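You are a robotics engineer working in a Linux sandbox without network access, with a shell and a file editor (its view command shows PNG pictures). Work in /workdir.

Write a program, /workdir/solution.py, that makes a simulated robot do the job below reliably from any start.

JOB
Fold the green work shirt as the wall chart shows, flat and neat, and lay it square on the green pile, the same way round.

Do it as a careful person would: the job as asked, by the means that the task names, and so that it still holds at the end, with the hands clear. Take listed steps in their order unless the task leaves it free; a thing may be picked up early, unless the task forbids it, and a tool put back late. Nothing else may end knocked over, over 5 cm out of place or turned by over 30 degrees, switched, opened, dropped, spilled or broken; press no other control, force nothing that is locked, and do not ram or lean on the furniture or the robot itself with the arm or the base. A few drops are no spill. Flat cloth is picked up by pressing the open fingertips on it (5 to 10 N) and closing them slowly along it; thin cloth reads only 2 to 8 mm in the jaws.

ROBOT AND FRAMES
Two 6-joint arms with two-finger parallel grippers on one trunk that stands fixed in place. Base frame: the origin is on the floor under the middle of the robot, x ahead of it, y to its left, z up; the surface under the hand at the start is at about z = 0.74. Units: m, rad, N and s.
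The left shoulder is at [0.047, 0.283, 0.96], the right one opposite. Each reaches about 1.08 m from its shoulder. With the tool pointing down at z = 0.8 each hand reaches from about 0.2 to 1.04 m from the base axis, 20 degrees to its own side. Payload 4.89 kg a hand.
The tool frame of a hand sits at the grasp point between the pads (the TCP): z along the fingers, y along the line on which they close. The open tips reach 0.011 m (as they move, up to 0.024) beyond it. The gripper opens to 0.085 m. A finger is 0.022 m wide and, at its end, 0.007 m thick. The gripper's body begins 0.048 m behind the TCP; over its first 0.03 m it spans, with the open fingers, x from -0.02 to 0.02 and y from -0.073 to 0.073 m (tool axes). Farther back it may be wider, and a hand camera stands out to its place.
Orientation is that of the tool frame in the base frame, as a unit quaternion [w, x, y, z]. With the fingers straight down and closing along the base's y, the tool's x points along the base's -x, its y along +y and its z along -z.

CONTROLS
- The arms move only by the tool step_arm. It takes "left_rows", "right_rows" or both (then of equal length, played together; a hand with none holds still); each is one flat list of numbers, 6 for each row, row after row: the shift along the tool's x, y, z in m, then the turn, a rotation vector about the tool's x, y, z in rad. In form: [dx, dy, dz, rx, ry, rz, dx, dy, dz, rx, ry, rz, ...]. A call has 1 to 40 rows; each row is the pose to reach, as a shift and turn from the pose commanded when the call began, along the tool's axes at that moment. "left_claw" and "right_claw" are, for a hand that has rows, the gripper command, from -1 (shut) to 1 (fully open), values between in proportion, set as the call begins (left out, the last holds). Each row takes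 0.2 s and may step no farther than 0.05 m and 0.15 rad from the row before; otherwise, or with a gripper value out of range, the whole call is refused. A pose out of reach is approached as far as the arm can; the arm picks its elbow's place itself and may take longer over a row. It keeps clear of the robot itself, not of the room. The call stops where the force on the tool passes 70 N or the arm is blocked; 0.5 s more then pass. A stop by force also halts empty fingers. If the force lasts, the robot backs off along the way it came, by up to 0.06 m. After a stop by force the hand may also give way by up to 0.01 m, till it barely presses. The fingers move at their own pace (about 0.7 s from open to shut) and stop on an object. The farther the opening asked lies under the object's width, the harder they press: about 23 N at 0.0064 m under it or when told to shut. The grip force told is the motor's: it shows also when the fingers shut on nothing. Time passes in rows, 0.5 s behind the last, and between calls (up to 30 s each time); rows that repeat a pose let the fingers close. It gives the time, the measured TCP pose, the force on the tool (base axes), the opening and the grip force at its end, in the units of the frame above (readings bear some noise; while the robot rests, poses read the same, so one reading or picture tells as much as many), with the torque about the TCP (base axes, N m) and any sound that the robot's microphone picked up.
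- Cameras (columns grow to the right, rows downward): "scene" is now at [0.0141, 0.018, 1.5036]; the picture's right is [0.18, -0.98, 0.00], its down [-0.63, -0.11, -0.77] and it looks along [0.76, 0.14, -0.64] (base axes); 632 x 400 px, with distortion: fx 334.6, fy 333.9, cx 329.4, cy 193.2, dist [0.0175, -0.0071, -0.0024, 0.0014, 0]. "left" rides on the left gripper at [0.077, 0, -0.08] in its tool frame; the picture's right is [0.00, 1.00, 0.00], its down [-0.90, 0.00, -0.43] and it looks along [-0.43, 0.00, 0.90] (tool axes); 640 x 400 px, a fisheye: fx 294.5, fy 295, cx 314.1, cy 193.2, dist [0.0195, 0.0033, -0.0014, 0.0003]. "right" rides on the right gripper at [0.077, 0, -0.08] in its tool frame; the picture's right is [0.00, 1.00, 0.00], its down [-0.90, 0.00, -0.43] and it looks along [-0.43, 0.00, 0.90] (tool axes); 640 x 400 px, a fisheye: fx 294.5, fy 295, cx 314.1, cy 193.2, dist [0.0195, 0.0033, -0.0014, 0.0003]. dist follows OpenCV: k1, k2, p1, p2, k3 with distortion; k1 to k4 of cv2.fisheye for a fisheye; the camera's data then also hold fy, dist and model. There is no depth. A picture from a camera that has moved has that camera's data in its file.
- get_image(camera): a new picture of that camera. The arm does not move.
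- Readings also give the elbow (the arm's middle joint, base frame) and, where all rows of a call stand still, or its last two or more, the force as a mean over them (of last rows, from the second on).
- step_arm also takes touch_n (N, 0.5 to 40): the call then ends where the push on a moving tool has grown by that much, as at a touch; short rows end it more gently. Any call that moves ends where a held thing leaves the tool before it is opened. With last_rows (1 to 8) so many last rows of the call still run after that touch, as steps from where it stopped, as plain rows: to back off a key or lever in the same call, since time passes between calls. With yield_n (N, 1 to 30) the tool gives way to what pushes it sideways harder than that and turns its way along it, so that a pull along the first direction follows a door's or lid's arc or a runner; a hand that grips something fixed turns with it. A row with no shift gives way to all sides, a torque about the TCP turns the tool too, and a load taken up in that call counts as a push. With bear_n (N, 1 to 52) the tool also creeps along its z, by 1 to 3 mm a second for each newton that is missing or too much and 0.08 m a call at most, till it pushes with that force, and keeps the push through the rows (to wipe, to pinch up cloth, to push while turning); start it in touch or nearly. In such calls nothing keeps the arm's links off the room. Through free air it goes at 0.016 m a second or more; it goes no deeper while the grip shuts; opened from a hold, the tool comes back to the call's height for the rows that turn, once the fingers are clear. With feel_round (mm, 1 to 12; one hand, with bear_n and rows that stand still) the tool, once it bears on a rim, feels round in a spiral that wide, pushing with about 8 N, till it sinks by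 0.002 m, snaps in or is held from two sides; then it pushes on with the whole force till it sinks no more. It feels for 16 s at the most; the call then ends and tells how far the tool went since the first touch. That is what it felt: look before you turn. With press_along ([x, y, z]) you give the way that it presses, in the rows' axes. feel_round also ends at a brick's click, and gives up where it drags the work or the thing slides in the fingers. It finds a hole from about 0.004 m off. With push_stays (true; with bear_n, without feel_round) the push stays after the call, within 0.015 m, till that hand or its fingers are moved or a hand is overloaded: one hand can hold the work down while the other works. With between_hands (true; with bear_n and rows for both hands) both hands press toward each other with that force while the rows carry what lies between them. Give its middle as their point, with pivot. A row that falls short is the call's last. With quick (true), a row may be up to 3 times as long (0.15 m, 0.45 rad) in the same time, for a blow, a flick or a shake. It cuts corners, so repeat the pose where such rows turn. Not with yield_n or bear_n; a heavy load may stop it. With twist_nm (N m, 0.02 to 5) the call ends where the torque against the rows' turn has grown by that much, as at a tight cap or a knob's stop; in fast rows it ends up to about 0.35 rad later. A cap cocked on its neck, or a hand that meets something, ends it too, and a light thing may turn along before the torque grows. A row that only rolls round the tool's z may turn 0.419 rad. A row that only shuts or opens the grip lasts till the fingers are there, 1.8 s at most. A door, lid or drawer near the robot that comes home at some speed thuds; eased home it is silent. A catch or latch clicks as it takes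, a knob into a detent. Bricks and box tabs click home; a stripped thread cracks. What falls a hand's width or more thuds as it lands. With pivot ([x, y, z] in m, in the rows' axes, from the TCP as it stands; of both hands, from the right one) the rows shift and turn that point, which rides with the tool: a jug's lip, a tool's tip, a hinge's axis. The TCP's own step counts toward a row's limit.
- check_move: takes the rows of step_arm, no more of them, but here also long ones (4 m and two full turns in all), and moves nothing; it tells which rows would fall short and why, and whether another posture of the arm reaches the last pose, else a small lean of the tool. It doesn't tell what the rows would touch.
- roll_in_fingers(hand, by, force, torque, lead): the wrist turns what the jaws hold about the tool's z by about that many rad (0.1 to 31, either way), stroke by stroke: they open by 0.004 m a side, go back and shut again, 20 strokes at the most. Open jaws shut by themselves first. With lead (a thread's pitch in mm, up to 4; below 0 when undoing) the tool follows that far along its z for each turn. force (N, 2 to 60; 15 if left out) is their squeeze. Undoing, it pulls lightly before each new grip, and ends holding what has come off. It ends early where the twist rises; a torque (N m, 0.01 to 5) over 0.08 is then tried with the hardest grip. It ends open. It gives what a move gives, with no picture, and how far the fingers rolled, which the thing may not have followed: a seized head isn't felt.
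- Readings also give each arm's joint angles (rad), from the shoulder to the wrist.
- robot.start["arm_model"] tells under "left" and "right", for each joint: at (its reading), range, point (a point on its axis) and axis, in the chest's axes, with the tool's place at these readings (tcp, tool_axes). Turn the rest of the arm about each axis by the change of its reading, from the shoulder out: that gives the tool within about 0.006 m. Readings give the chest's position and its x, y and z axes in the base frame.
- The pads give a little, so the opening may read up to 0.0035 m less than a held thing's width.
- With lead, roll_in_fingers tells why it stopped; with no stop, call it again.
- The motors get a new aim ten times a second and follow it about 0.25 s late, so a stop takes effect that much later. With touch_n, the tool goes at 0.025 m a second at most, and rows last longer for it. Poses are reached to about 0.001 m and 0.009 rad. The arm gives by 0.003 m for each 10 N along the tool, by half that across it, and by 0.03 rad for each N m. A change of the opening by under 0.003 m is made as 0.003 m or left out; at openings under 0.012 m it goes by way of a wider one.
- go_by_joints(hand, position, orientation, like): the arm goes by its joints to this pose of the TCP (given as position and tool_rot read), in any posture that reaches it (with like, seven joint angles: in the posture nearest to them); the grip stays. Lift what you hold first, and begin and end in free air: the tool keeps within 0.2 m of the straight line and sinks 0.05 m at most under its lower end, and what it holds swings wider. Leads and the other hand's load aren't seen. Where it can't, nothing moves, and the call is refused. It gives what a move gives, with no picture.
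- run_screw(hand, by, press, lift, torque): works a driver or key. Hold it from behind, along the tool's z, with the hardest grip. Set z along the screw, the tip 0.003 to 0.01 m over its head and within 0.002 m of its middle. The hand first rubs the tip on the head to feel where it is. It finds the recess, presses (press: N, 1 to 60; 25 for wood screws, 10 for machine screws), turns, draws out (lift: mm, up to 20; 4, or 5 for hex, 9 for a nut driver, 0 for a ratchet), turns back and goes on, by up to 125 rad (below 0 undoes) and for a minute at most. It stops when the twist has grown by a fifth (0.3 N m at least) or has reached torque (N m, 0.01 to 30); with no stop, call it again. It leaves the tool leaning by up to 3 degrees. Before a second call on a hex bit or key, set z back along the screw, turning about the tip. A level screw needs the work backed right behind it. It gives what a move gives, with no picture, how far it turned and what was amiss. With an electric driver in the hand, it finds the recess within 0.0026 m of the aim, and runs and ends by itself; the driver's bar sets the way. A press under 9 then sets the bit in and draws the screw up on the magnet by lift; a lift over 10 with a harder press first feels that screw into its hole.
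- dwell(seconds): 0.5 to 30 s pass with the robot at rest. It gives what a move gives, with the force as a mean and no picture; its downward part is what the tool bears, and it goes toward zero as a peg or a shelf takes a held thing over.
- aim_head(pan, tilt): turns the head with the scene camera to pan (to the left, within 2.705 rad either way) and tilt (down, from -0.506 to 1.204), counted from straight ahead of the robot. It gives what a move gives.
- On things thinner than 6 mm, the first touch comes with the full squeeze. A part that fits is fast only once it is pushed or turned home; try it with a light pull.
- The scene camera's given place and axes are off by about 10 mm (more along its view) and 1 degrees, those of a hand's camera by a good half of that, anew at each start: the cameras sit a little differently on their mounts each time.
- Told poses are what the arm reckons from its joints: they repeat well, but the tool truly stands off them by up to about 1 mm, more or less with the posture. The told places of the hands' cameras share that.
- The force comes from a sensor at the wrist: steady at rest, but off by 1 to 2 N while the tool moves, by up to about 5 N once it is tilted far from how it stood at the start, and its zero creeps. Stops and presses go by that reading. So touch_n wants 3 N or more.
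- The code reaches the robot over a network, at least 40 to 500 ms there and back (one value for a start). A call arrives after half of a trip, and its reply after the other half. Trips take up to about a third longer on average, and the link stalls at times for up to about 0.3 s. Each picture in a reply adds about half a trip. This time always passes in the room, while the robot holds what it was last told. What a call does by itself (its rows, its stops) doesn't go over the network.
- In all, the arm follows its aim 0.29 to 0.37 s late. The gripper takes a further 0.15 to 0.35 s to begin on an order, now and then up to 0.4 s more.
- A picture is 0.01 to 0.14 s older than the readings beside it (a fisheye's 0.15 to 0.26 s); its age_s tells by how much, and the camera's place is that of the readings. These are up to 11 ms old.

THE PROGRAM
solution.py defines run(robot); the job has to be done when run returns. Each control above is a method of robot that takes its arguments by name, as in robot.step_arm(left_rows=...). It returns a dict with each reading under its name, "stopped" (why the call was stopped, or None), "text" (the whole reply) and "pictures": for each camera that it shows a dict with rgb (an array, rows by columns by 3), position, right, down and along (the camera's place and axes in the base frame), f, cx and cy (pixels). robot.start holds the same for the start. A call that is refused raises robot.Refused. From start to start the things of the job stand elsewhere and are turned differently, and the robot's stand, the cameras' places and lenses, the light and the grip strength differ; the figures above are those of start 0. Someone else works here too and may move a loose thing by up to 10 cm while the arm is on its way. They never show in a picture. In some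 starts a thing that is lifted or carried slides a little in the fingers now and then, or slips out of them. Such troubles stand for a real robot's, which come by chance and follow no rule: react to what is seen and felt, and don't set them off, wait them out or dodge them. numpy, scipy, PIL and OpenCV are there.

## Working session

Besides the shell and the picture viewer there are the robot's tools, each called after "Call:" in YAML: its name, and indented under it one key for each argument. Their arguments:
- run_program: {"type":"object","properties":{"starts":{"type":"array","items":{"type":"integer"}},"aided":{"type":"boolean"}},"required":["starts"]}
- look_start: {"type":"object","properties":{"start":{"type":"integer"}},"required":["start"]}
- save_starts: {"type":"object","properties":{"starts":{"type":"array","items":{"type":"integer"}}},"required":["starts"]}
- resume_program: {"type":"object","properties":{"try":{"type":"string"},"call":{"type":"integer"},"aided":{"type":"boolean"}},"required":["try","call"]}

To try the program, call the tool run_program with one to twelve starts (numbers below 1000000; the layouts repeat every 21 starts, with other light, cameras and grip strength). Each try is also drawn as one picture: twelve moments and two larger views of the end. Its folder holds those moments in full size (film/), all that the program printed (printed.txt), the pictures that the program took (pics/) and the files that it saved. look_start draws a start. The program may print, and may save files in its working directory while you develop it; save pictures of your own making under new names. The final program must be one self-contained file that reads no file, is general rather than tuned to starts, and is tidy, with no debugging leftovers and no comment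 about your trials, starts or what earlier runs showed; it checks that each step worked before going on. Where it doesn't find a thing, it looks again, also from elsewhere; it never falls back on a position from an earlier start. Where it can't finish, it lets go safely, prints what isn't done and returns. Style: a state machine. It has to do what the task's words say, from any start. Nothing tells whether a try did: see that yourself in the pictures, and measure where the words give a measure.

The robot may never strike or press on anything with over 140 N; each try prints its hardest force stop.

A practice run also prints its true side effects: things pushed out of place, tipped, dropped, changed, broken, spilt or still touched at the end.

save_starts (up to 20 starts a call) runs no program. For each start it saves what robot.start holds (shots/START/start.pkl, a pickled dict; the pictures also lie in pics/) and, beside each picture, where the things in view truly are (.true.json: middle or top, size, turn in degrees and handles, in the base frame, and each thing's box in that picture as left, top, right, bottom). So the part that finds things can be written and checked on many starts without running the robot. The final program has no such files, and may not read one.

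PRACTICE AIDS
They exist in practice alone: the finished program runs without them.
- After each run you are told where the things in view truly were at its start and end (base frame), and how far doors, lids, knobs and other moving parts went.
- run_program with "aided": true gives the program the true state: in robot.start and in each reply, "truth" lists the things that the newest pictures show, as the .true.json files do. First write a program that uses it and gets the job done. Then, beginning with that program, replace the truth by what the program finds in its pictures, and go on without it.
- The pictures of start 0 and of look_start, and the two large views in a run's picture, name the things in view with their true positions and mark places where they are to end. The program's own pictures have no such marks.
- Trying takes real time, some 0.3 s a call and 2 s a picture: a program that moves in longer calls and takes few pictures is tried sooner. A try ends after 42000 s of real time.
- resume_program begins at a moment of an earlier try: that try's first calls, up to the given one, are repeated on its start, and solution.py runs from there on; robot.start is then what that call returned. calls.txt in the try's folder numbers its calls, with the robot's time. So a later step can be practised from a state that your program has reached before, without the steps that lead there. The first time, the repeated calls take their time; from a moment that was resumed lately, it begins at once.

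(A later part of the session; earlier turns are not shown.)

```bash
cd /workdir && ls && wc -l src/* && cat src/s1_geom.py
```

```text
build.sh
built.py
dev
pics
runs
shots
sim
solution.py
src
start0
  162 src/s1_geom.py
  366 src/s2_vision.py
  217 src/s3_motion.py
  522 src/s4_states.py
  139 src/s9_debug.py
    3 src/variants.py
 1409 total
"""Fold the green work shirt as the wall chart shows and lay it square on the green pile."""
import itertools
from collections import Counter

import cv2
import numpy as np
from scipy.optimize import least_squares, nnls
from scipy.spatial.transform import Rotation

LEFT, RIGHT = 'left', 'right'
HANDS = (LEFT, RIGHT)
SIDE = {LEFT: 1.0, RIGHT: -1.0}
OTHER = {LEFT: RIGHT, RIGHT: LEFT}
TABLE = 0.74

# The shirt, measured from its hem and its middle line, and its folded size.
HALF_HEM, PRINT_AT, SHOULDER_AT, COLLAR_AT = 0.2375, 0.479, 0.63, 0.665
FOLDED_WIDTH, FOLDED_LENGTH, COLLAR_TO_FOLD = 0.286, 0.357, 0.076


class Trouble(Exception):
    """A move or a grip did not come out as it should."""


class Unlike(Exception):
    """The shirt does not lie as the next step needs it."""


def expect(condition, otherwise):
    if not condition:
        raise Unlike(otherwise)


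# ---------------------------------------------------------------- geometry

def vec(*values):
    return np.array(values, float)


def norm(v):
    return float(np.linalg.norm(v))


def unit(v):
    return np.asarray(v, float) / (norm(v) + 1e-12)


def heading(angle):
    return vec(np.cos(angle), np.sin(angle))


def angle_of(v):
    return float(np.arctan2(v[1], v[0]))


def left_of(v):
    return vec(-v[1], v[0])


def wrap(angle, period=2 * np.pi):
    return (angle + period / 2) % period - period / 2


def above(xy, height):
    """The point that lies a given height over a place on the table."""
    return vec(xy[0], xy[1], TABLE + height)


def turn(rotation_vector):
    return Rotation.from_rotvec(rotation_vector).as_matrix()


def turn_between(a, b):
    return Rotation.from_matrix(a.T @ b).as_rotvec()


def tool_frame(yaw, lean=(0.0, 0.0)):
    """Fingers down, turned by yaw, then leant so that they point along the level vector lean (rad)."""
    lean = np.asarray(lean, float)
    axis = np.stack([lean[..., 1], -lean[..., 0], 0 * lean[..., 0]], -1)
    c, s = np.cos(yaw), np.sin(yaw)
    return turn(axis) @ np.array([[-c, -s, 0], [-s, c, 0], [0, 0, -1]])


# ---------------------------------------------------------------- the arms

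UPPER_ARM, FOREARM, WRIST, TOOL, WRIST_OFFSET = 0.425, 0.392, 0.100, 0.242, 0.134
FINGERTIP = 0.023
STRETCH = 0.806
BALL_RADII = vec(0.06, 0.06, 0.065, 0.065, 0.05, 0.045, 0.045, 0.05, 0.05, 0.05, 0.05,
                 0.05, 0.045, 0.042, 0.04, 0.024, 0.024, 0.027, 0.012)


def arm_base(hand):
    return vec(0.06, 0.42 * SIDE[hand], 0.96)


def span(hand, point):
    """Level distance of a point from the arm's base."""
    return norm(np.asarray(point)[:2] - arm_base(hand)[:2])


def farthest_x(hand, y, radius):
    """The largest x at this y that lies within a radius of the arm's base."""
    base = arm_base(hand)
    return base[0] + np.sqrt(max(radius ** 2 - (y - base[1]) ** 2, 0.0))


def arm_shape(hand, tip, frames):
    """For several tool frames at one fingertip place: balls that cover the arm, its stretch and two wrist angles."""
    s, base, up = SIDE[hand], arm_base(hand), vec(0, 0, 1)
    x, y, z = frames[:, :, 0], frames[:, :, 1], frames[:, :, 2]
    position = tip - FINGERTIP * z
    hub = position - TOOL * z
    w = hub - base
    r = np.sqrt(np.maximum(w[:, 0] ** 2 + w[:, 1] ** 2 - WRIST_OFFSET ** 2, 1e-6))
    azimuth = np.arctan2(w[:, 1], w[:, 0]) + s * np.arctan2(WRIST_OFFSET, r)
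    out = np.stack([np.cos(azimuth), np.sin(azimuth), 0 * r], 1)
    inner = s * np.stack([out[:, 1], -out[:, 0], 0 * r], 1)
    pitch = np.arctan2((z * out).sum(1), -z[:, 2])
    link = out * np.cos(pitch)[:, None] + up * np.sin(pitch)[:, None]
    a, b = r - WRIST * np.cos(pitch), w[:, 2] - WRIST * np.sin(pitch)
    stretch = np.hypot(a, b)
    bend = np.arccos(np.clip((stretch ** 2 - UPPER_ARM ** 2 - FOREARM ** 2) / (2 * UPPER_ARM * FOREARM), -1, 1))
    lift = np.arctan2(a, b) - np.arctan2(FOREARM * np.sin(bend), UPPER_ARM + FOREARM * np.cos(bend))
    elbow = base + UPPER_ARM * (out * np.sin(lift)[:, None] + up * np.cos(lift)[:, None])
    knuckle = hub - WRIST * link
    wrist = knuckle - WRIST_OFFSET * inner
    sideways = (z * inner).sum(1)
    roll = np.arctan2(-(x * np.cross(z, link)).sum(1), -(x * link).sum(1))
    balls = [base + 0.137 * inner + t * (elbow - base) for t in (0.3, 0.65, 1)]
    balls += [elbow + t * (wrist - elbow) for t in (0, 0.25, 0.5, 0.75, 1)]
    balls += [(wrist + knuckle) / 2, knuckle, hub - 0.02 * z, hub + 0.04 * z]
    balls += [position - d * z for d in (0.15, 0.11, 0.075)]
    balls += [position - 0.055 * z + d * y for d in (-0.04, 0.04)]
    balls += [position + 0.085 * x - 0.09 * z, position - 0.01 * z]
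    return np.stack(balls, 1), stretch, sideways, roll


class Room:
    """The table's edges, the walls and the strip that is free to work on."""

    def __init__(self):
        self.front, self.back, self.wall = 0.0, 2.0, -2.0
        self.left, self.right, self.tall = 2.0, -2.0, 2.0
        self.pile = None

    def ground(self, point, margin=0.035):
        """Height over the table of what lies at or close to a place."""
        return self.pile.gear.height if self.pile.covers(point[:2], margin) else 0.0

    def clearance(self, points):
        """Distance of points from the table, what stands on it, the walls and the robot's own stand."""
        x, y, z = points[..., 0], points[..., 1], points[..., 2]
        floor = TABLE + 0.025 * (y > self.left - 0.02)
        if self.pile:
            floor = floor + self.pile.gear.height * self.pile.covers(points[..., :2], 0.02)
        sign = np.stack([self.tall - y, self.front + 0.4 - x, z - TABLE - 0.23])
        stand = np.stack([x - 0.17, z - 0.8])
        return np.min([z - floor, self.back - x, y - self.wall, np.hypot(x, y) - 0.1,
                       np.linalg.norm(np.maximum(sign, 0), axis=0),
                       np.linalg.norm(np.maximum(stand, 0), axis=0)], axis=0)
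```

```bash
cd /workdir && cat src/s2_vision.py
```

```text
# ---------------------------------------------------------------- seeing

CELL = 0.0025
UNSEEN, BARE, GREEN, PALE, THING = range(5)
CLOTH_HEIGHT = 0.005


def cells(low, high, cell=CELL):
    """A grid of places on the table; the first index runs along x."""
    ranges = (np.arange(a, b, cell, dtype='f4') for a, b in zip(low, high))
    return np.stack(np.meshgrid(*ranges, indexing='ij'), -1)


def disc(radius):
    return cv2.getStructuringElement(cv2.MORPH_ELLIPSE, (2 * radius + 1, 2 * radius + 1))


def opened(mask, radius):
    return cv2.morphologyEx(mask.astype('u1'), cv2.MORPH_OPEN, disc(radius)) > 0


def closed(mask, radius):
    return cv2.morphologyEx(mask.astype('u1'), cv2.MORPH_CLOSE, disc(radius)) > 0


def grown(mask, radius):
    return cv2.dilate(mask.astype('u1'), disc(radius)) > 0


def blobs(mask, least):
    """The connected parts of a mask that have at least so many cells, the largest first."""
    _, labels, stats, _ = cv2.connectedComponentsWithStats(mask.astype('u1'))
    sizes = stats[1:, cv2.CC_STAT_AREA]
    return [labels == 1 + i for i in np.argsort(-sizes) if sizes[i] >= least]


def border(mask):
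    """The cells along the outer border of a mask's largest part, in order."""
    contours, _ = cv2.findContours(mask.astype('u1'), cv2.RETR_EXTERNAL, cv2.CHAIN_APPROX_NONE)
    return max(contours, key=cv2.contourArea)[:, 0]


def filled(mask):
    return cv2.fillPoly(np.zeros(mask.shape, 'u1'), [border(mask)], 1) > 0


class Box:
    """A rectangle on the table: its middle, the way its length points, its size, and any print on it."""

    def __init__(self, middle, angle, length, width, gear=None):
        self.middle, self.angle, self.length, self.width = np.asarray(middle, float), angle, length, width
        self.gear = gear
        self.along = heading(angle)
        self.across = left_of(self.along)

    def at(self, along, across):
        return self.middle + along * self.along + across * self.across

    def local(self, points):
        return (points - self.middle) @ np.array([self.along, self.across]).T

    def covers(self, points, margin=0.0):
        local = abs(self.local(points))
        return (local[..., 0] < self.length / 2 + margin) & (local[..., 1] < self.width / 2 + margin)

    def corners(self):
        return np.array([self.at(a * self.length / 2, b * self.width / 2) for a in (-1, 1) for b in (-1, 1)])


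class View:
    """A picture whose pixels are sorted into bare wood, green cloth and pale print."""

    def __init__(self, camera, picture, mount, wood=None):
        self.camera, self.picture = camera, picture
        self.remount(mount)
        red, green, blue = cv2.split(np.log(cv2.GaussianBlur(picture['rgb'], (0, 0), 0.8).astype('f4') + 2))
        self.light, tint = green, np.dstack([red - green, green - blue, green])
        if wood is None:
            samples = self.sample(tint, cells((0.5, -0.4), (0.9, 0.2), 0.01), 0.0).reshape(-1, 3)
            wood = np.median(samples[(samples[:, 0] > 0) & (samples[:, 2] > 4)], axis=0)
        self.wood = wood
        redder, yellower, lighter = cv2.split(tint - wood.astype('f4'))
        by_fingers = np.arange(len(green))[:, None] > picture['cy'] + 20
        self.kinds = np.select([(redder < -0.26) & (yellower > -0.25) & (green > 2.5),
                                (abs(redder - 0.035) < 0.105) & (abs(yellower - 0.03) < 0.25) & (lighter > -0.75),
                                (redder < -0.07) & (yellower > -0.42) & (lighter > -0.35),
                                by_fingers & (lighter < -0.5)],
                               [GREEN, BARE, PALE, UNSEEN], THING).astype('u1')
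        self.kinds[(self.kinds == PALE) & grown(opened(self.kinds == BARE, 1), 2)] = THING

    def pose(self, mount):
        """The camera's place and axes, given by how much it is shifted and turned on its mount."""
        axes = np.array([self.picture[name] for name in ('right', 'down', 'along')])
        return self.picture['position'] + mount[:3] @ axes, turn(mount[3:]) @ axes

    def remount(self, mount):
        self.place, self.axes = self.pose(mount)

    def pixels(self, points):
        lens, k = self.picture, np.asarray(self.picture['dist'], 'f4')
        x, y, z = np.moveaxis((points - self.place.astype('f4')) @ self.axes.T.astype('f4'), -1, 0)
        if lens['model'] == 'fisheye':
            r = np.sqrt(x * x + y * y) + 1e-9
            angle = np.arctan2(r, z)
            t, seen = angle * angle, angle < 1.05
            scale = angle * (1 + t * (k[0] + t * (k[1] + t * (k[2] + t * k[3])))) / r
            u, v = x * scale, y * scale
        else:
            x, y = x / np.maximum(z, 1e-3), y / np.maximum(z, 1e-3)
            t = x * x + y * y
            scale, seen = 1 + t * (k[0] + t * (k[1] + t * k[4])), (z > 0) & (t < 2.2)
            u = x * scale + 2 * k[2] * x * y + k[3] * (t + 2 * x * x)
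            v = y * scale + 2 * k[3] * x * y + k[2] * (t + 2 * y * y)
        return (np.where(seen, u * lens['f'] + lens['cx'], -9).astype('f4'),
                np.where(seen, v * lens['fy'] + lens['cy'], -9).astype('f4'))

    def sample(self, image, grid, height):
        """What an image of this view shows at a grid's places, at a height over the table."""
        u, v = self.pixels(np.dstack([grid, np.full(grid.shape[:2], TABLE + height, 'f4')]))
        return cv2.remap(image, u, v, cv2.INTER_NEAREST if image.dtype == np.uint8 else cv2.INTER_LINEAR)

    def lifted(self, points, height, to):
        """Where the lines of sight to points at one height pass another height."""
        over = self.place[2] - TABLE
        return self.place[:2] + (points - self.place[:2]) * ((over - to) / (over - height))

    def plan(self, grid, height):
        return self.sample(self.kinds, grid, height)


class Eyes:
    """Takes views, with what is known about each camera's mount and colour cast."""

    def __init__(self, robot):
        self.robot = robot
        self.mounts = {camera: np.zeros(6) for camera in robot.start['pictures']}
        self.first = {camera: View(camera, picture, self.mounts[camera])
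                      for camera, picture in robot.start['pictures'].items()}

    def view(self, camera):
        picture = self.robot.get_image(camera=camera)['pictures'][camera]
        return View(camera, picture, self.mounts[camera], self.first[camera].wood)


def grain(view, grid):
    """The wood's grain as a view shows it, and where it shows any."""
    steep = np.linalg.norm(grid - view.place[:2], axis=2) < 1.25 * (view.place[2] - TABLE)
    valid = (~grown(~closed(view.plan(grid, 0.0) == BARE, 1), 4) & steep).astype('f4')
    light = view.sample(view.light, grid, 0.0) * valid

    def mean(sigma):
        return cv2.GaussianBlur(light, (0, 0), sigma) / (cv2.GaussianBlur(valid, (0, 0), sigma) + 1e-6)
    return np.clip(mean(1.0) - mean(5.0), -0.03, 0.03) * valid, valid


def grain_matches(first, second, reach, half=24):
    """Patches of grain that two views share: (cell, shift in cells, weight matrix) for each."""
    (a, a_valid), (b, b_valid) = first, second
    shared = cv2.blur(a_valid * b_valid, (2 * half, 2 * half))
    rim = half + reach
    for i, j in itertools.product(range(rim, a.shape[0] - rim, 28), range(rim, a.shape[1] - rim, 28)):
        if shared[i, j] < 0.85:
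            continue
        score = cv2.matchTemplate(b[i - rim:i + rim, j - rim:j + rim], a[i - half:i + half, j - half:j + half],
                                  cv2.TM_CCOEFF_NORMED)
        p, q = np.unravel_index(score.argmax(), score.shape)
        if score[p, q] < 0.45 or min(p, q) < 1 or max(p, q) > 2 * reach - 1:
            continue
        s = score[p - 1:p + 2, q - 1:q + 2].astype(float)
        mixed = (s[0, 2] + s[2, 0] - s[0, 0] - s[2, 2]) / 4
        bend = np.array([[2 * s[1, 1] - s[0, 1] - s[2, 1], mixed], [mixed, 2 * s[1, 1] - s[1, 0] - s[1, 2]]])
        if np.linalg.eigvalsh(bend)[0] > 0.003:
            offset = np.linalg.solve(bend, [(s[2, 1] - s[0, 1]) / 2, (s[1, 2] - s[1, 0]) / 2])
            yield (i, j), vec(p, q) - reach + offset, np.linalg.cholesky(bend / (1.1 - s[1, 1])).T


def calibrate(views, mounts):
    """Find how the hand cameras really sit, so that all views agree about the wood's grain."""
    grid = cells((0.15, -0.9), (1.25, 0.65))
    spread = np.tile(np.repeat([0.004, 0.007], 3), 2)
    for reach in (9, 4):
        grains = [grain(view, grid) for view in views]
        matches = [(m, n, grid[cell], grid[cell] + shift * CELL, weight)
                   for m, n in itertools.combinations(range(len(views)), 2)
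                   for cell, shift, weight in grain_matches(grains[m], grains[n], reach)]
        if len(matches) < 10:
            return False
        m, n, here, there, weights = (np.array(column) for column in zip(*matches))
        rays = [np.array([views[v].axes @ (above(p, 0.0) - views[v].place) for v, p in zip(which, points)])
                for which, points in ((m, here), (n, there))]

        def misfit(guess):
            trial = dict(zip(HANDS, (guess * spread).reshape(2, 6)))
            places, axes = (np.array(column) for column in zip(*(v.pose(trial[v.camera]) for v in views)))
            hits = []
            for which, ray in zip((m, n), rays):
                way = np.einsum('ni,nij->nj', ray, axes[which])
                hits.append(places[which, :2] + way[:, :2] * (TABLE - places[which, 2:]) / way[:, 2:])
            return np.r_[np.einsum('nij,nj->ni', weights, (hits[0] - hits[1]) / CELL).ravel() * 2, guess * 0.5]
        guess = np.concatenate([mounts[hand] for hand in HANDS]) / spread
        for loss in ('soft_l1', 'cauchy'):
            guess = least_squares(misfit, guess, loss=loss, max_nfev=25).x
        mounts.update(zip(HANDS, (guess * spread).reshape(2, 6)))
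        for view in views:
            view.remount(mounts[view.camera])
    return True


def find_room(views, room):
    """Fill in the table's edges from where bare wood is seen."""
    grid = cells((0.05, -1.3), (1.45, 0.9), 0.005)
    bare = blobs(opened(np.any([view.plan(grid, 0.0) == BARE for view in views], axis=0), 1), 4000)
    if not bare:
        return False
    x, y = grid[:, 0, 0], grid[0, :, 1]
    rows, columns = x[bare[0].sum(1) > 50], y[bare[0].sum(0) > 12]
    room.front, room.back, room.wall = float(rows[0]), float(rows[-1]) - 0.01, float(columns[0]) + 0.02
    return True


def find_clutter(views, room):
    """Fill in where the other things on the table begin, left of the pile."""
    grid = cells((room.front + 0.025, room.right + 0.3), (room.front + 0.66, room.right + 1.1), 0.005)
    plans = np.array([view.plan(grid, 0.003) for view in views])
    bare = opened((plans == BARE).any(0), 1)
    cloth = grown(opened((plans == GREEN).any(0) & ~bare, 2), 6)
    things = blobs(opened(((plans >= PALE).sum(0) >= 2) & ~bare & ~cloth, 1), 10)
    points = np.vstack([grid[thing] for thing in things] + [grid[-1, -1]])
    room.left = float(points[:, 1].min())
    room.tall = max(float(points[points[:, 0] > room.front + 0.42, 1].min()) - 0.02, room.left)


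class Print:
    """The gear on a shirt's chest: its middle, its height, and its turn (to within a tooth) if it lies whole."""

    TEETH, AREA = 12, 0.0085

    def __init__(self, middle, height, spin):
        self.middle, self.height, self.spin = middle, height, spin

    def angle_near(self, angle):
        return angle + wrap(self.spin - angle, 2 * np.pi / self.TEETH)


def prints_in(view, grid, height, allowed):
    """Pale patches amid green in one view: (merit, middle, gear phase or None) for each."""
    plan = view.plan(grid, height)
    found = []
    for patch in blobs(closed(opened(plan == PALE, 1), 3), 40)[:8]:
        shape = filled(patch)
        middle, area = grid[shape].mean(0), shape.sum() * CELL ** 2
        amid = (plan[grown(shape, 5) & ~grown(shape, 2)] == GREEN).mean()
        if area < 1.6 * Print.AREA and amid > 0.3 and allowed(middle):
            spokes = grid[grown(shape, 2) & (plan == PALE)] - middle
            phase = np.exp(1j * Print.TEETH * np.arctan2(spokes[:, 1], spokes[:, 0])).mean()
            whole = amid > 0.9 and area > 0.65 * Print.AREA and abs(phase) > 0.03
            found.append((area * amid ** 2 * (1 + 3 * whole), middle, phase if whole else None))
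    return found


def find_print(views, grid, height, allowed=lambda middle: True):
    """The best print on a grid, located by all the views that show it; None if there is none."""
    seen = [(max(found, key=lambda f: f[0]), view) for view in views
            for found in [prints_in(view, grid, height, allowed)] if found]
    if not seen:
        return None
    (top, anchor, phase), _ = max(seen, key=lambda s: s[0][0])
    seen = [(f, view) for f, view in seen if f[0] > 0.3 * top and norm(f[1] - anchor) < 0.1]
    weights = np.array([f[0] / top for f, _ in seen])[:, None]

    def sightings(at):
        return np.array([view.lifted(f[1], height, at) for f, view in seen])

    def middle(at):
        return (weights * sightings(at)).sum(0) / weights.sum()
    doubt = 0.012 if phase is None else 0.002
    at = min(np.arange(0.004, 0.15, 0.002),
             key=lambda h: (weights * (sightings(h) - middle(h)) ** 2).sum() / doubt ** 2 + ((h - height) / 0.02) ** 2)
    spin = None if phase is None else np.angle(sum(f[2] for f, _ in seen if f[2] is not None)) / Print.TEETH
    return Print(middle(at), float(at), spin)


def footprint(views, grid, height):
    """Where a flat green thing of this height stands: no view sees wood at its foot or at its top."""
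    plans = np.array([view.plan(grid, at) for view in views for at in (0.004, height - 0.004)])
    return opened((plans == GREEN).any(0) & ~(plans == BARE).any(0), 2)


def find_pile(views, grid):
    """The pile's top shirt as a box whose length points to the collar, with its print; None if unseen."""
    gear = find_print(views, grid, 0.04)
    if gear is None or gear.spin is None:
        return None
    grid = cells(gear.middle - 0.3, gear.middle + 0.3)
    stands = footprint(views, grid, gear.height) | (np.linalg.norm(grid - gear.middle, axis=2) < 0.09)

    def fit(angle):
        inside = Box(gear.middle, angle, 0.28, FOLDED_WIDTH - 0.015).covers(grid)
        beside = Box(gear.middle, angle, 0.28, FOLDED_WIDTH + 0.06).covers(grid) & ~inside
        return stands[inside].sum() - stands[beside].sum()
    angles = np.arange(-0.7, 0.7, 0.02)
    angle = float(angles[cv2.GaussianBlur(np.array([fit(a) for a in angles], float), (0, 0), 2).argmax()])
    box = Box(gear.middle, angle, 0.5, 0.2)
    near, far = np.percentile(box.local(grid[stands & box.covers(grid)])[:, 0], [0.5, 99.8])
    pile = Box(box.at((near + far) / 2, 0.0), angle, far - near, FOLDED_WIDTH, gear)
    return pile if abs(pile.length - FOLDED_LENGTH) < 0.05 else None


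class Shape:
    """The shirt's outline on the table, merged from several views, without what the pile covers or hides."""

    def __init__(self, views, room):
        pile, grid = room.pile, cells((room.front - 0.02, room.wall), (room.back, room.left + 0.25))
        plans = np.array([view.plan(grid, CLOTH_HEIGHT) for view in views])
        bare, on_pile = (plans == BARE).any(0), pile.covers(grid, 0.025)
        for plan, view in zip(plans, views):
            plan[on_pile | pile.covers(view.lifted(grid, CLOTH_HEIGHT, pile.gear.height), 0.015)] = UNSEEN
        green = opened((plans == GREEN).any(0) & ~bare, 1)
        pale = (plans == PALE).any(0) & ~bare & grown(green, 12) & (grid[..., 1] < room.left - 0.01)
        parts = blobs(opened(closed(green | pale, 2) & ~bare, 1), 1500)
        if not parts:
            raise Unlike('the shirt is not in sight')
        mask = filled(max(parts, key=lambda part: (part & green).sum()))
        columns, rows = border(mask).T
        self.views, self.grid, self.mask, self.points = views, grid, mask, grid[mask].astype(float)
        self.outline, self.free = grid[rows, columns].astype(float), grown(bare, 4)[rows, columns]
        self.middle, self.area = self.points.mean(0), len(self.points) * CELL ** 2

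    def covers(self, point):
        i, j = np.round((point - self.grid[0, 0]) / CELL).astype(int)
        return 0 <= i < self.mask.shape[0] and 0 <= j < self.mask.shape[1] and bool(self.mask[i, j])

    def find_print(self, height):
        grid = cells(self.points.min(0) - 0.08, self.points.max(0) + 0.08)
        return find_print(self.views, grid, height,
                          lambda middle: np.linalg.norm(self.points - middle, axis=1).min() < 0.02)

    def tip(self, score, reach=0.05):
        """The free outline point where a score is highest, and the way into the cloth from there."""
        values = np.where(self.free, score(self.outline), -np.inf)
        if not np.isfinite(values.max()):
            raise Unlike('no free edge of the shirt is in sight')
        best = self.outline[values.argmax()]
        point = self.outline[(values > values.max() - 0.003) & (np.linalg.norm(self.outline - best, axis=1) < 0.03)].mean(0)
        return point, unit(self.points[np.linalg.norm(self.points - point, axis=1) < reach].mean(0) - point)

    def profile(self, origin, along, outward, low, high):
        """How far the cloth reaches outward from a line, centimetre by centimetre along it."""
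        t, r = (self.outline - origin) @ along, (self.outline - origin) @ outward
        rows = []
        for at in np.arange(low, high, 0.01):
            near = np.flatnonzero(abs(t - at) < 0.005)
            if len(near) and self.free[near[r[near].argmax()]]:
                rows.append((at, r[near].max() + CELL / 2))
        return np.array(rows).reshape(-1, 2)

    def edge(self, origin, along, outward, low, high):
        """The straight line that fits such a profile: (its point abreast of the origin, its direction)."""
        t, r = self.profile(origin, along, outward, low, high).T
        if len(t) < 6:
            raise Unlike('an edge of the shirt is not in sight')
        i, j = np.triu_indices(len(t), len(t) // 3)
        slope = np.median((r[j] - r[i]) / (t[j] - t[i]))
        return origin + outward * np.median(r - slope * t), unit(along + slope * outward)
```

```bash
cd /workdir && cat src/s3_motion.py
```

```text
# ---------------------------------------------------------------- motion

PINCH_OPENING = 0.045
CLOTH_STIFFNESS = 330.0
LEANS = np.array([(0.0, 0.0)] + [size * heading(a) for size in np.arange(0.12, 1.5, 0.12)
                                 for a in np.linspace(0, 2 * np.pi, 8 + 2 * int(size * 14), endpoint=False)])


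class Aim:
    """Where the fingertips go, the hand's yaw, the lean wished for, and whether the tips must be level."""

    def __init__(self, position, yaw, lean=(0.0, 0.0), level=False):
        self.position, self.yaw, self.lean, self.level = np.asarray(position, float), yaw, vec(*lean), level

    def turned(self, angle):
        return Aim(self.position, self.yaw + angle, self.lean, self.level)

    def shifted(self, x, y, z):
        return Aim(self.position + [x, y, z], self.yaw, self.lean, self.level)


class Arms:
    """Plans and plays the moves of both arms, clear of the room and of each other.

    A stop is a dict with an Aim for each hand that moves. While a hand holds cloth, the half turns
    chosen at its pinch are added to the yaw of its aims.
    """

    def __init__(self, robot, room):
        self.robot, self.room, self.state = robot, room, dict(robot.start)
        self.position, self.lean = {}, {}
        self.yaw, self.half_turns = dict.fromkeys(HANDS, 0.0), dict.fromkeys(HANDS, 0.0)
        self.shut, self.strokes = set(), {}
        for hand in HANDS:
            self.read_pose(hand, with_turn=True)

    def measured(self, hand):
        w, x, y, z = self.state[hand + '_tool_rot']
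        frame = Rotation.from_quat([x, y, z, w]).as_matrix()
        return self.state[hand + '_position'] + FINGERTIP * frame[:, 2], frame

    def read_pose(self, hand, with_turn=False):
        self.position[hand], frame = self.measured(hand)
        if with_turn:
            lean = self.lean[hand] = unit(frame[:2, 2]) * np.arccos(np.clip(-frame[2, 2], -1, 1))
            self.yaw[hand] += wrap(angle_of(-(turn([-lean[1], lean[0], 0]) @ frame)[:, 0]) - self.yaw[hand])

    def frame(self, hand):
        return tool_frame(self.yaw[hand], self.lean[hand])

    def place(self, hand):
        return self.position[hand][:2]

    def height(self, hand):
        return self.position[hand][2] - TABLE

    def here(self, hand):
        return Aim(self.position[hand], self.yaw[hand] - self.half_turns[hand], self.lean[hand])

    def holds(self, hand):
        return hand in self.shut and 0.0008 < self.state[hand + '_gripper_width'] < 0.03

    def balls(self, hand):
        return arm_shape(hand, self.position[hand], self.frame(hand)[None])[0][0]

    def best_lean(self, hand, aim, others=None, previous=None):
        """The lean that suits an aim best: (lean, the arm's balls, shortfall in m, cost)."""
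        if aim.level:
            leans = np.arange(-1.0, 1.01, 0.05)[:, None] * heading(aim.yaw)
        else:
            leans = np.vstack([LEANS, aim.lean])
        balls, stretch, sideways, roll = arm_shape(hand, aim.position, tool_frame(aim.yaw, leans))
        gap = (self.room.clearance(balls[:, :-1]) - BALL_RADII[:-1]).min(1)
        roll += 2 * np.pi * np.round((angle_of(aim.position - arm_base(hand)) - aim.yaw - roll) / (2 * np.pi))
        short = np.maximum(stretch - STRETCH, 0) * 3 + np.maximum(0.27 - stretch, 0) + np.maximum(-gap, 0)
        short += 0.2 * np.maximum(abs(sideways) - 0.88, 0) + 0.1 * np.maximum(abs(roll) - 2.98, 0)
        crowding = np.maximum(0.015 - gap, 0)
        if others is not None:
            squares = (balls ** 2).sum(2)[:, :, None] + (others ** 2).sum(1) - 2 * balls @ others.T
            apart = (np.sqrt(np.maximum(squares, 0)) - BALL_RADII[:, None] - BALL_RADII).min((1, 2))
            short += np.maximum(0.015 - apart, 0)
            crowding += 0.5 * np.maximum(0.05 - apart, 0)
        cost = 200 * short + 12 * crowding + 8 * np.maximum(stretch - 0.78, 0) + ((leans - aim.lean) ** 2).sum(1)
        if previous is not None:
            cost += 0.3 * ((leans - previous) ** 2).sum(1)
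        best = np.argmin(cost)
        return leans[best], balls[best], short[best], cost[best]

    def settle(self, stop, previous=None):
        """Leans for the hands at one stop: (leans, shortfall, cost)."""
        balls = {hand: None if hand in stop else self.balls(hand) for hand in HANDS}
        found = {}
        for hand in (list(stop) * 2)[:2 * len(stop) - 1]:
            found[hand] = self.best_lean(hand, stop[hand], balls[OTHER[hand]], previous and previous[hand])
            balls[hand] = found[hand][1]
        return ({hand: f[0] for hand, f in found.items()},
                sum(f[2] for f in found.values()), sum(f[3] for f in found.values()))

    def choose_half_turns(self, stops):
        """Half a turn makes no difference to a pinch: (cost, shortfall at the pinch, half turns that suit best)."""
        choices, weights = [], vec(4.0, *[1.0] * (len(stops) - 1))
        for hand, first in stops[0].items():
            scored = []
            for extra in np.pi * np.arange(-3, 4):
                if abs(first.yaw + extra - angle_of(first.position - arm_base(hand))) < 3.3:
                    cost = weights @ [self.best_lean(hand, stop[hand].turned(extra))[3] for stop in stops]
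                    scored.append((cost + 0.04 * abs(first.yaw + extra - self.yaw[hand]), extra))
            choices.append(sorted(scored)[:2])
        results = []
        for choice in itertools.product(*choices):
            extras = {**self.half_turns, **{hand: extra for hand, (_, extra) in zip(stops[0], choice)}}
            settled = [self.settle({hand: aim.turned(extras[hand]) for hand, aim in stop.items()}) for stop in stops]
            turning = sum(abs(aim.yaw + extras[hand] - self.yaw[hand]) for hand, aim in stops[0].items())
            results.append((weights @ [s[2] for s in settled] + 0.04 * turning, settled[0][1], extras))
        return min(results, key=lambda result: result[0])

    def move(self, stops, speed=0.5, wait=0, rest=0, opening=None):
        """Take the hands through the stops together, with still rows before (wait) and after (rest)."""
        hands = list(stops[0])
        track = {hand: [(self.position[hand], self.yaw[hand], self.lean[hand])] * (1 + wait) for hand in hands}
        for stop in stops:
            stop = {hand: stop[hand].turned(self.half_turns[hand]) for hand in hands}
            begin = {hand: track[hand][-1] for hand in hands}
            legs = int(np.ceil(max(max(norm(stop[hand].position - begin[hand][0]) / 0.2,
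                                       abs(stop[hand].yaw - begin[hand][1]), 0.01) for hand in hands)))
            for leg in range(1, legs + 1):
                t = leg / legs
                now = {hand: Aim(begin[hand][0] * (1 - t) + aim.position * t, begin[hand][1] * (1 - t) + aim.yaw * t,
                                 aim.lean * t, aim.level and leg == legs) for hand, aim in stop.items()}
                last = {hand: track[hand][-1] for hand in hands}
                leans = self.settle(now, {hand: last[hand][2] for hand in hands})[0]
                ends = {hand: (now[hand].position, now[hand].yaw, leans[hand]) for hand in hands}
                rows = max(max(norm(ends[hand][0] - last[hand][0]) / (0.2 * speed),
                               np.hypot(ends[hand][1] - last[hand][1], norm(ends[hand][2] - last[hand][2])) / 0.33)
                           for hand in hands)
                rows = max(1, int(np.ceil(rows - 0.03)))
                for hand in hands:
                    track[hand] += [tuple(a + (b - a) * row / rows for a, b in zip(last[hand], ends[hand]))
                                    for row in range(1, rows + 1)]
        track = {hand: track[hand][1:] + track[hand][-1:] * rest for hand in hands}
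        for first in range(0, len(track[hands[0]]), 40):
            self.play({hand: poses[first:first + 40] for hand, poses in track.items()}, opening)
        if rest:
            for hand in hands:
                self.read_pose(hand)

    def play(self, track, opening=None, **feel):
        """One call: rows for a track of poses. With a stop by feel, the hands must not turn in it."""
        call = dict(feel)
        for hand, poses in track.items():
            start = self.frame(hand)
            origin = self.position[hand] - FINGERTIP * start[:, 2]
            frames = [tool_frame(yaw, lean) for _, yaw, lean in poses]
            rows = np.array([np.r_[start.T @ (pose[0] - FINGERTIP * frame[:, 2] - origin), turn_between(start, frame)]
                             for pose, frame in zip(poses, frames)])
            steps = np.diff(np.vstack([np.zeros(6), rows]), axis=0).reshape(-1, 2, 3)
            if (np.linalg.norm(steps, axis=2) > [0.049, 0.148]).any():
                call['quick'] = True
            call[hand + '_rows'] = rows.ravel().tolist()
            if hand in self.shut:
                call[hand + '_claw'] = -1.0
            elif opening:
                call[hand + '_claw'] = float(np.clip(opening / 0.0425 - 1, -1, 1))
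        self.state.update(self.robot.step_arm(**call))
        trouble = None if feel else self.state['stopped']
        for hand, poses in track.items():
            self.position[hand], self.yaw[hand], self.lean[hand] = poses[-1]
            if not feel and not trouble and norm(self.measured(hand)[0] - self.position[hand]) > 0.025:
                trouble = f'the {hand} hand fell short of its aim'
        for hand in track:
            if feel or trouble:
                self.read_pose(hand, with_turn=bool(trouble))
        empty = [hand for hand in self.shut if not self.holds(hand)]
        if empty or trouble:
            raise Trouble(f'the {empty[0]} hand is empty' if empty else trouble)

    def pinch(self, spots, later=(), opening=PINCH_OPENING):
        """Press the open fingertips on the cloth at these aims and shut them; later are the stops to come."""
        _, short, half_turns = self.choose_half_turns([spots, *later])
        if short > 0.02:
            raise Unlike('the cloth is out of reach')
        self.half_turns = half_turns
        self.move([{hand: aim.shifted(0, 0, rise) for hand, aim in spots.items()} for rise in (0.11, 0.03, 0.007)],
                  speed=0.55, opening=opening)
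        self.shut.update(spots)
        self.play({hand: [(self.position[hand], self.yaw[hand], self.lean[hand])] for hand in spots}, bear_n=6.5)

    def let_go(self, hands, then=()):
        """Open these hands, make the stroke that smooths what they held, lift them and go on to further stops."""
        self.shut.difference_update(hands)
        self.half_turns.update(dict.fromkeys(hands, 0.0))
        strokes = {hand: self.strokes.pop(hand, -0.03 * self.frame(hand)[:, 2]) for hand in hands}
        down = {hand: self.here(hand).shifted(0, 0, min(stroke[2], 0)) for hand, stroke in strokes.items()}
        clear = {hand: self.here(hand).shifted(*stroke) for hand, stroke in strokes.items()}
        self.move([down, clear, {hand: aim.shifted(0, 0, 0.09) for hand, aim in clear.items()}, *then],
                  wait=3, rest=2 * bool(then), opening=PINCH_OPENING)

    def tension(self):
        """The pull between the hands (N) and their distance."""
        line = self.position[LEFT] - self.position[RIGHT]
        forces = vec(*self.state['right_wrist_force']) - self.state['left_wrist_force']
        return float(forces @ unit(line)) / 2, norm(line)

    def stretch(self, most):
        """Part the hands till the cloth between them is taut; gives the distance at which it barely is."""
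        for _ in range(3):
            pull, distance = self.tension()
            if pull > 2.0 or distance > most - 0.004:
                break
            way = unit(self.position[LEFT] - self.position[RIGHT])
            steps = np.linspace(0, (most - distance) / 2, 6)[1:]
            self.play({hand: [(self.position[hand] + SIDE[hand] * step * way, self.yaw[hand], self.lean[hand])
                              for step in steps] for hand in HANDS}, touch_n=3.5)
        pull, distance = self.tension()
        return distance - max(pull - 1.2, 0.0) / CLOTH_STIFFNESS
```

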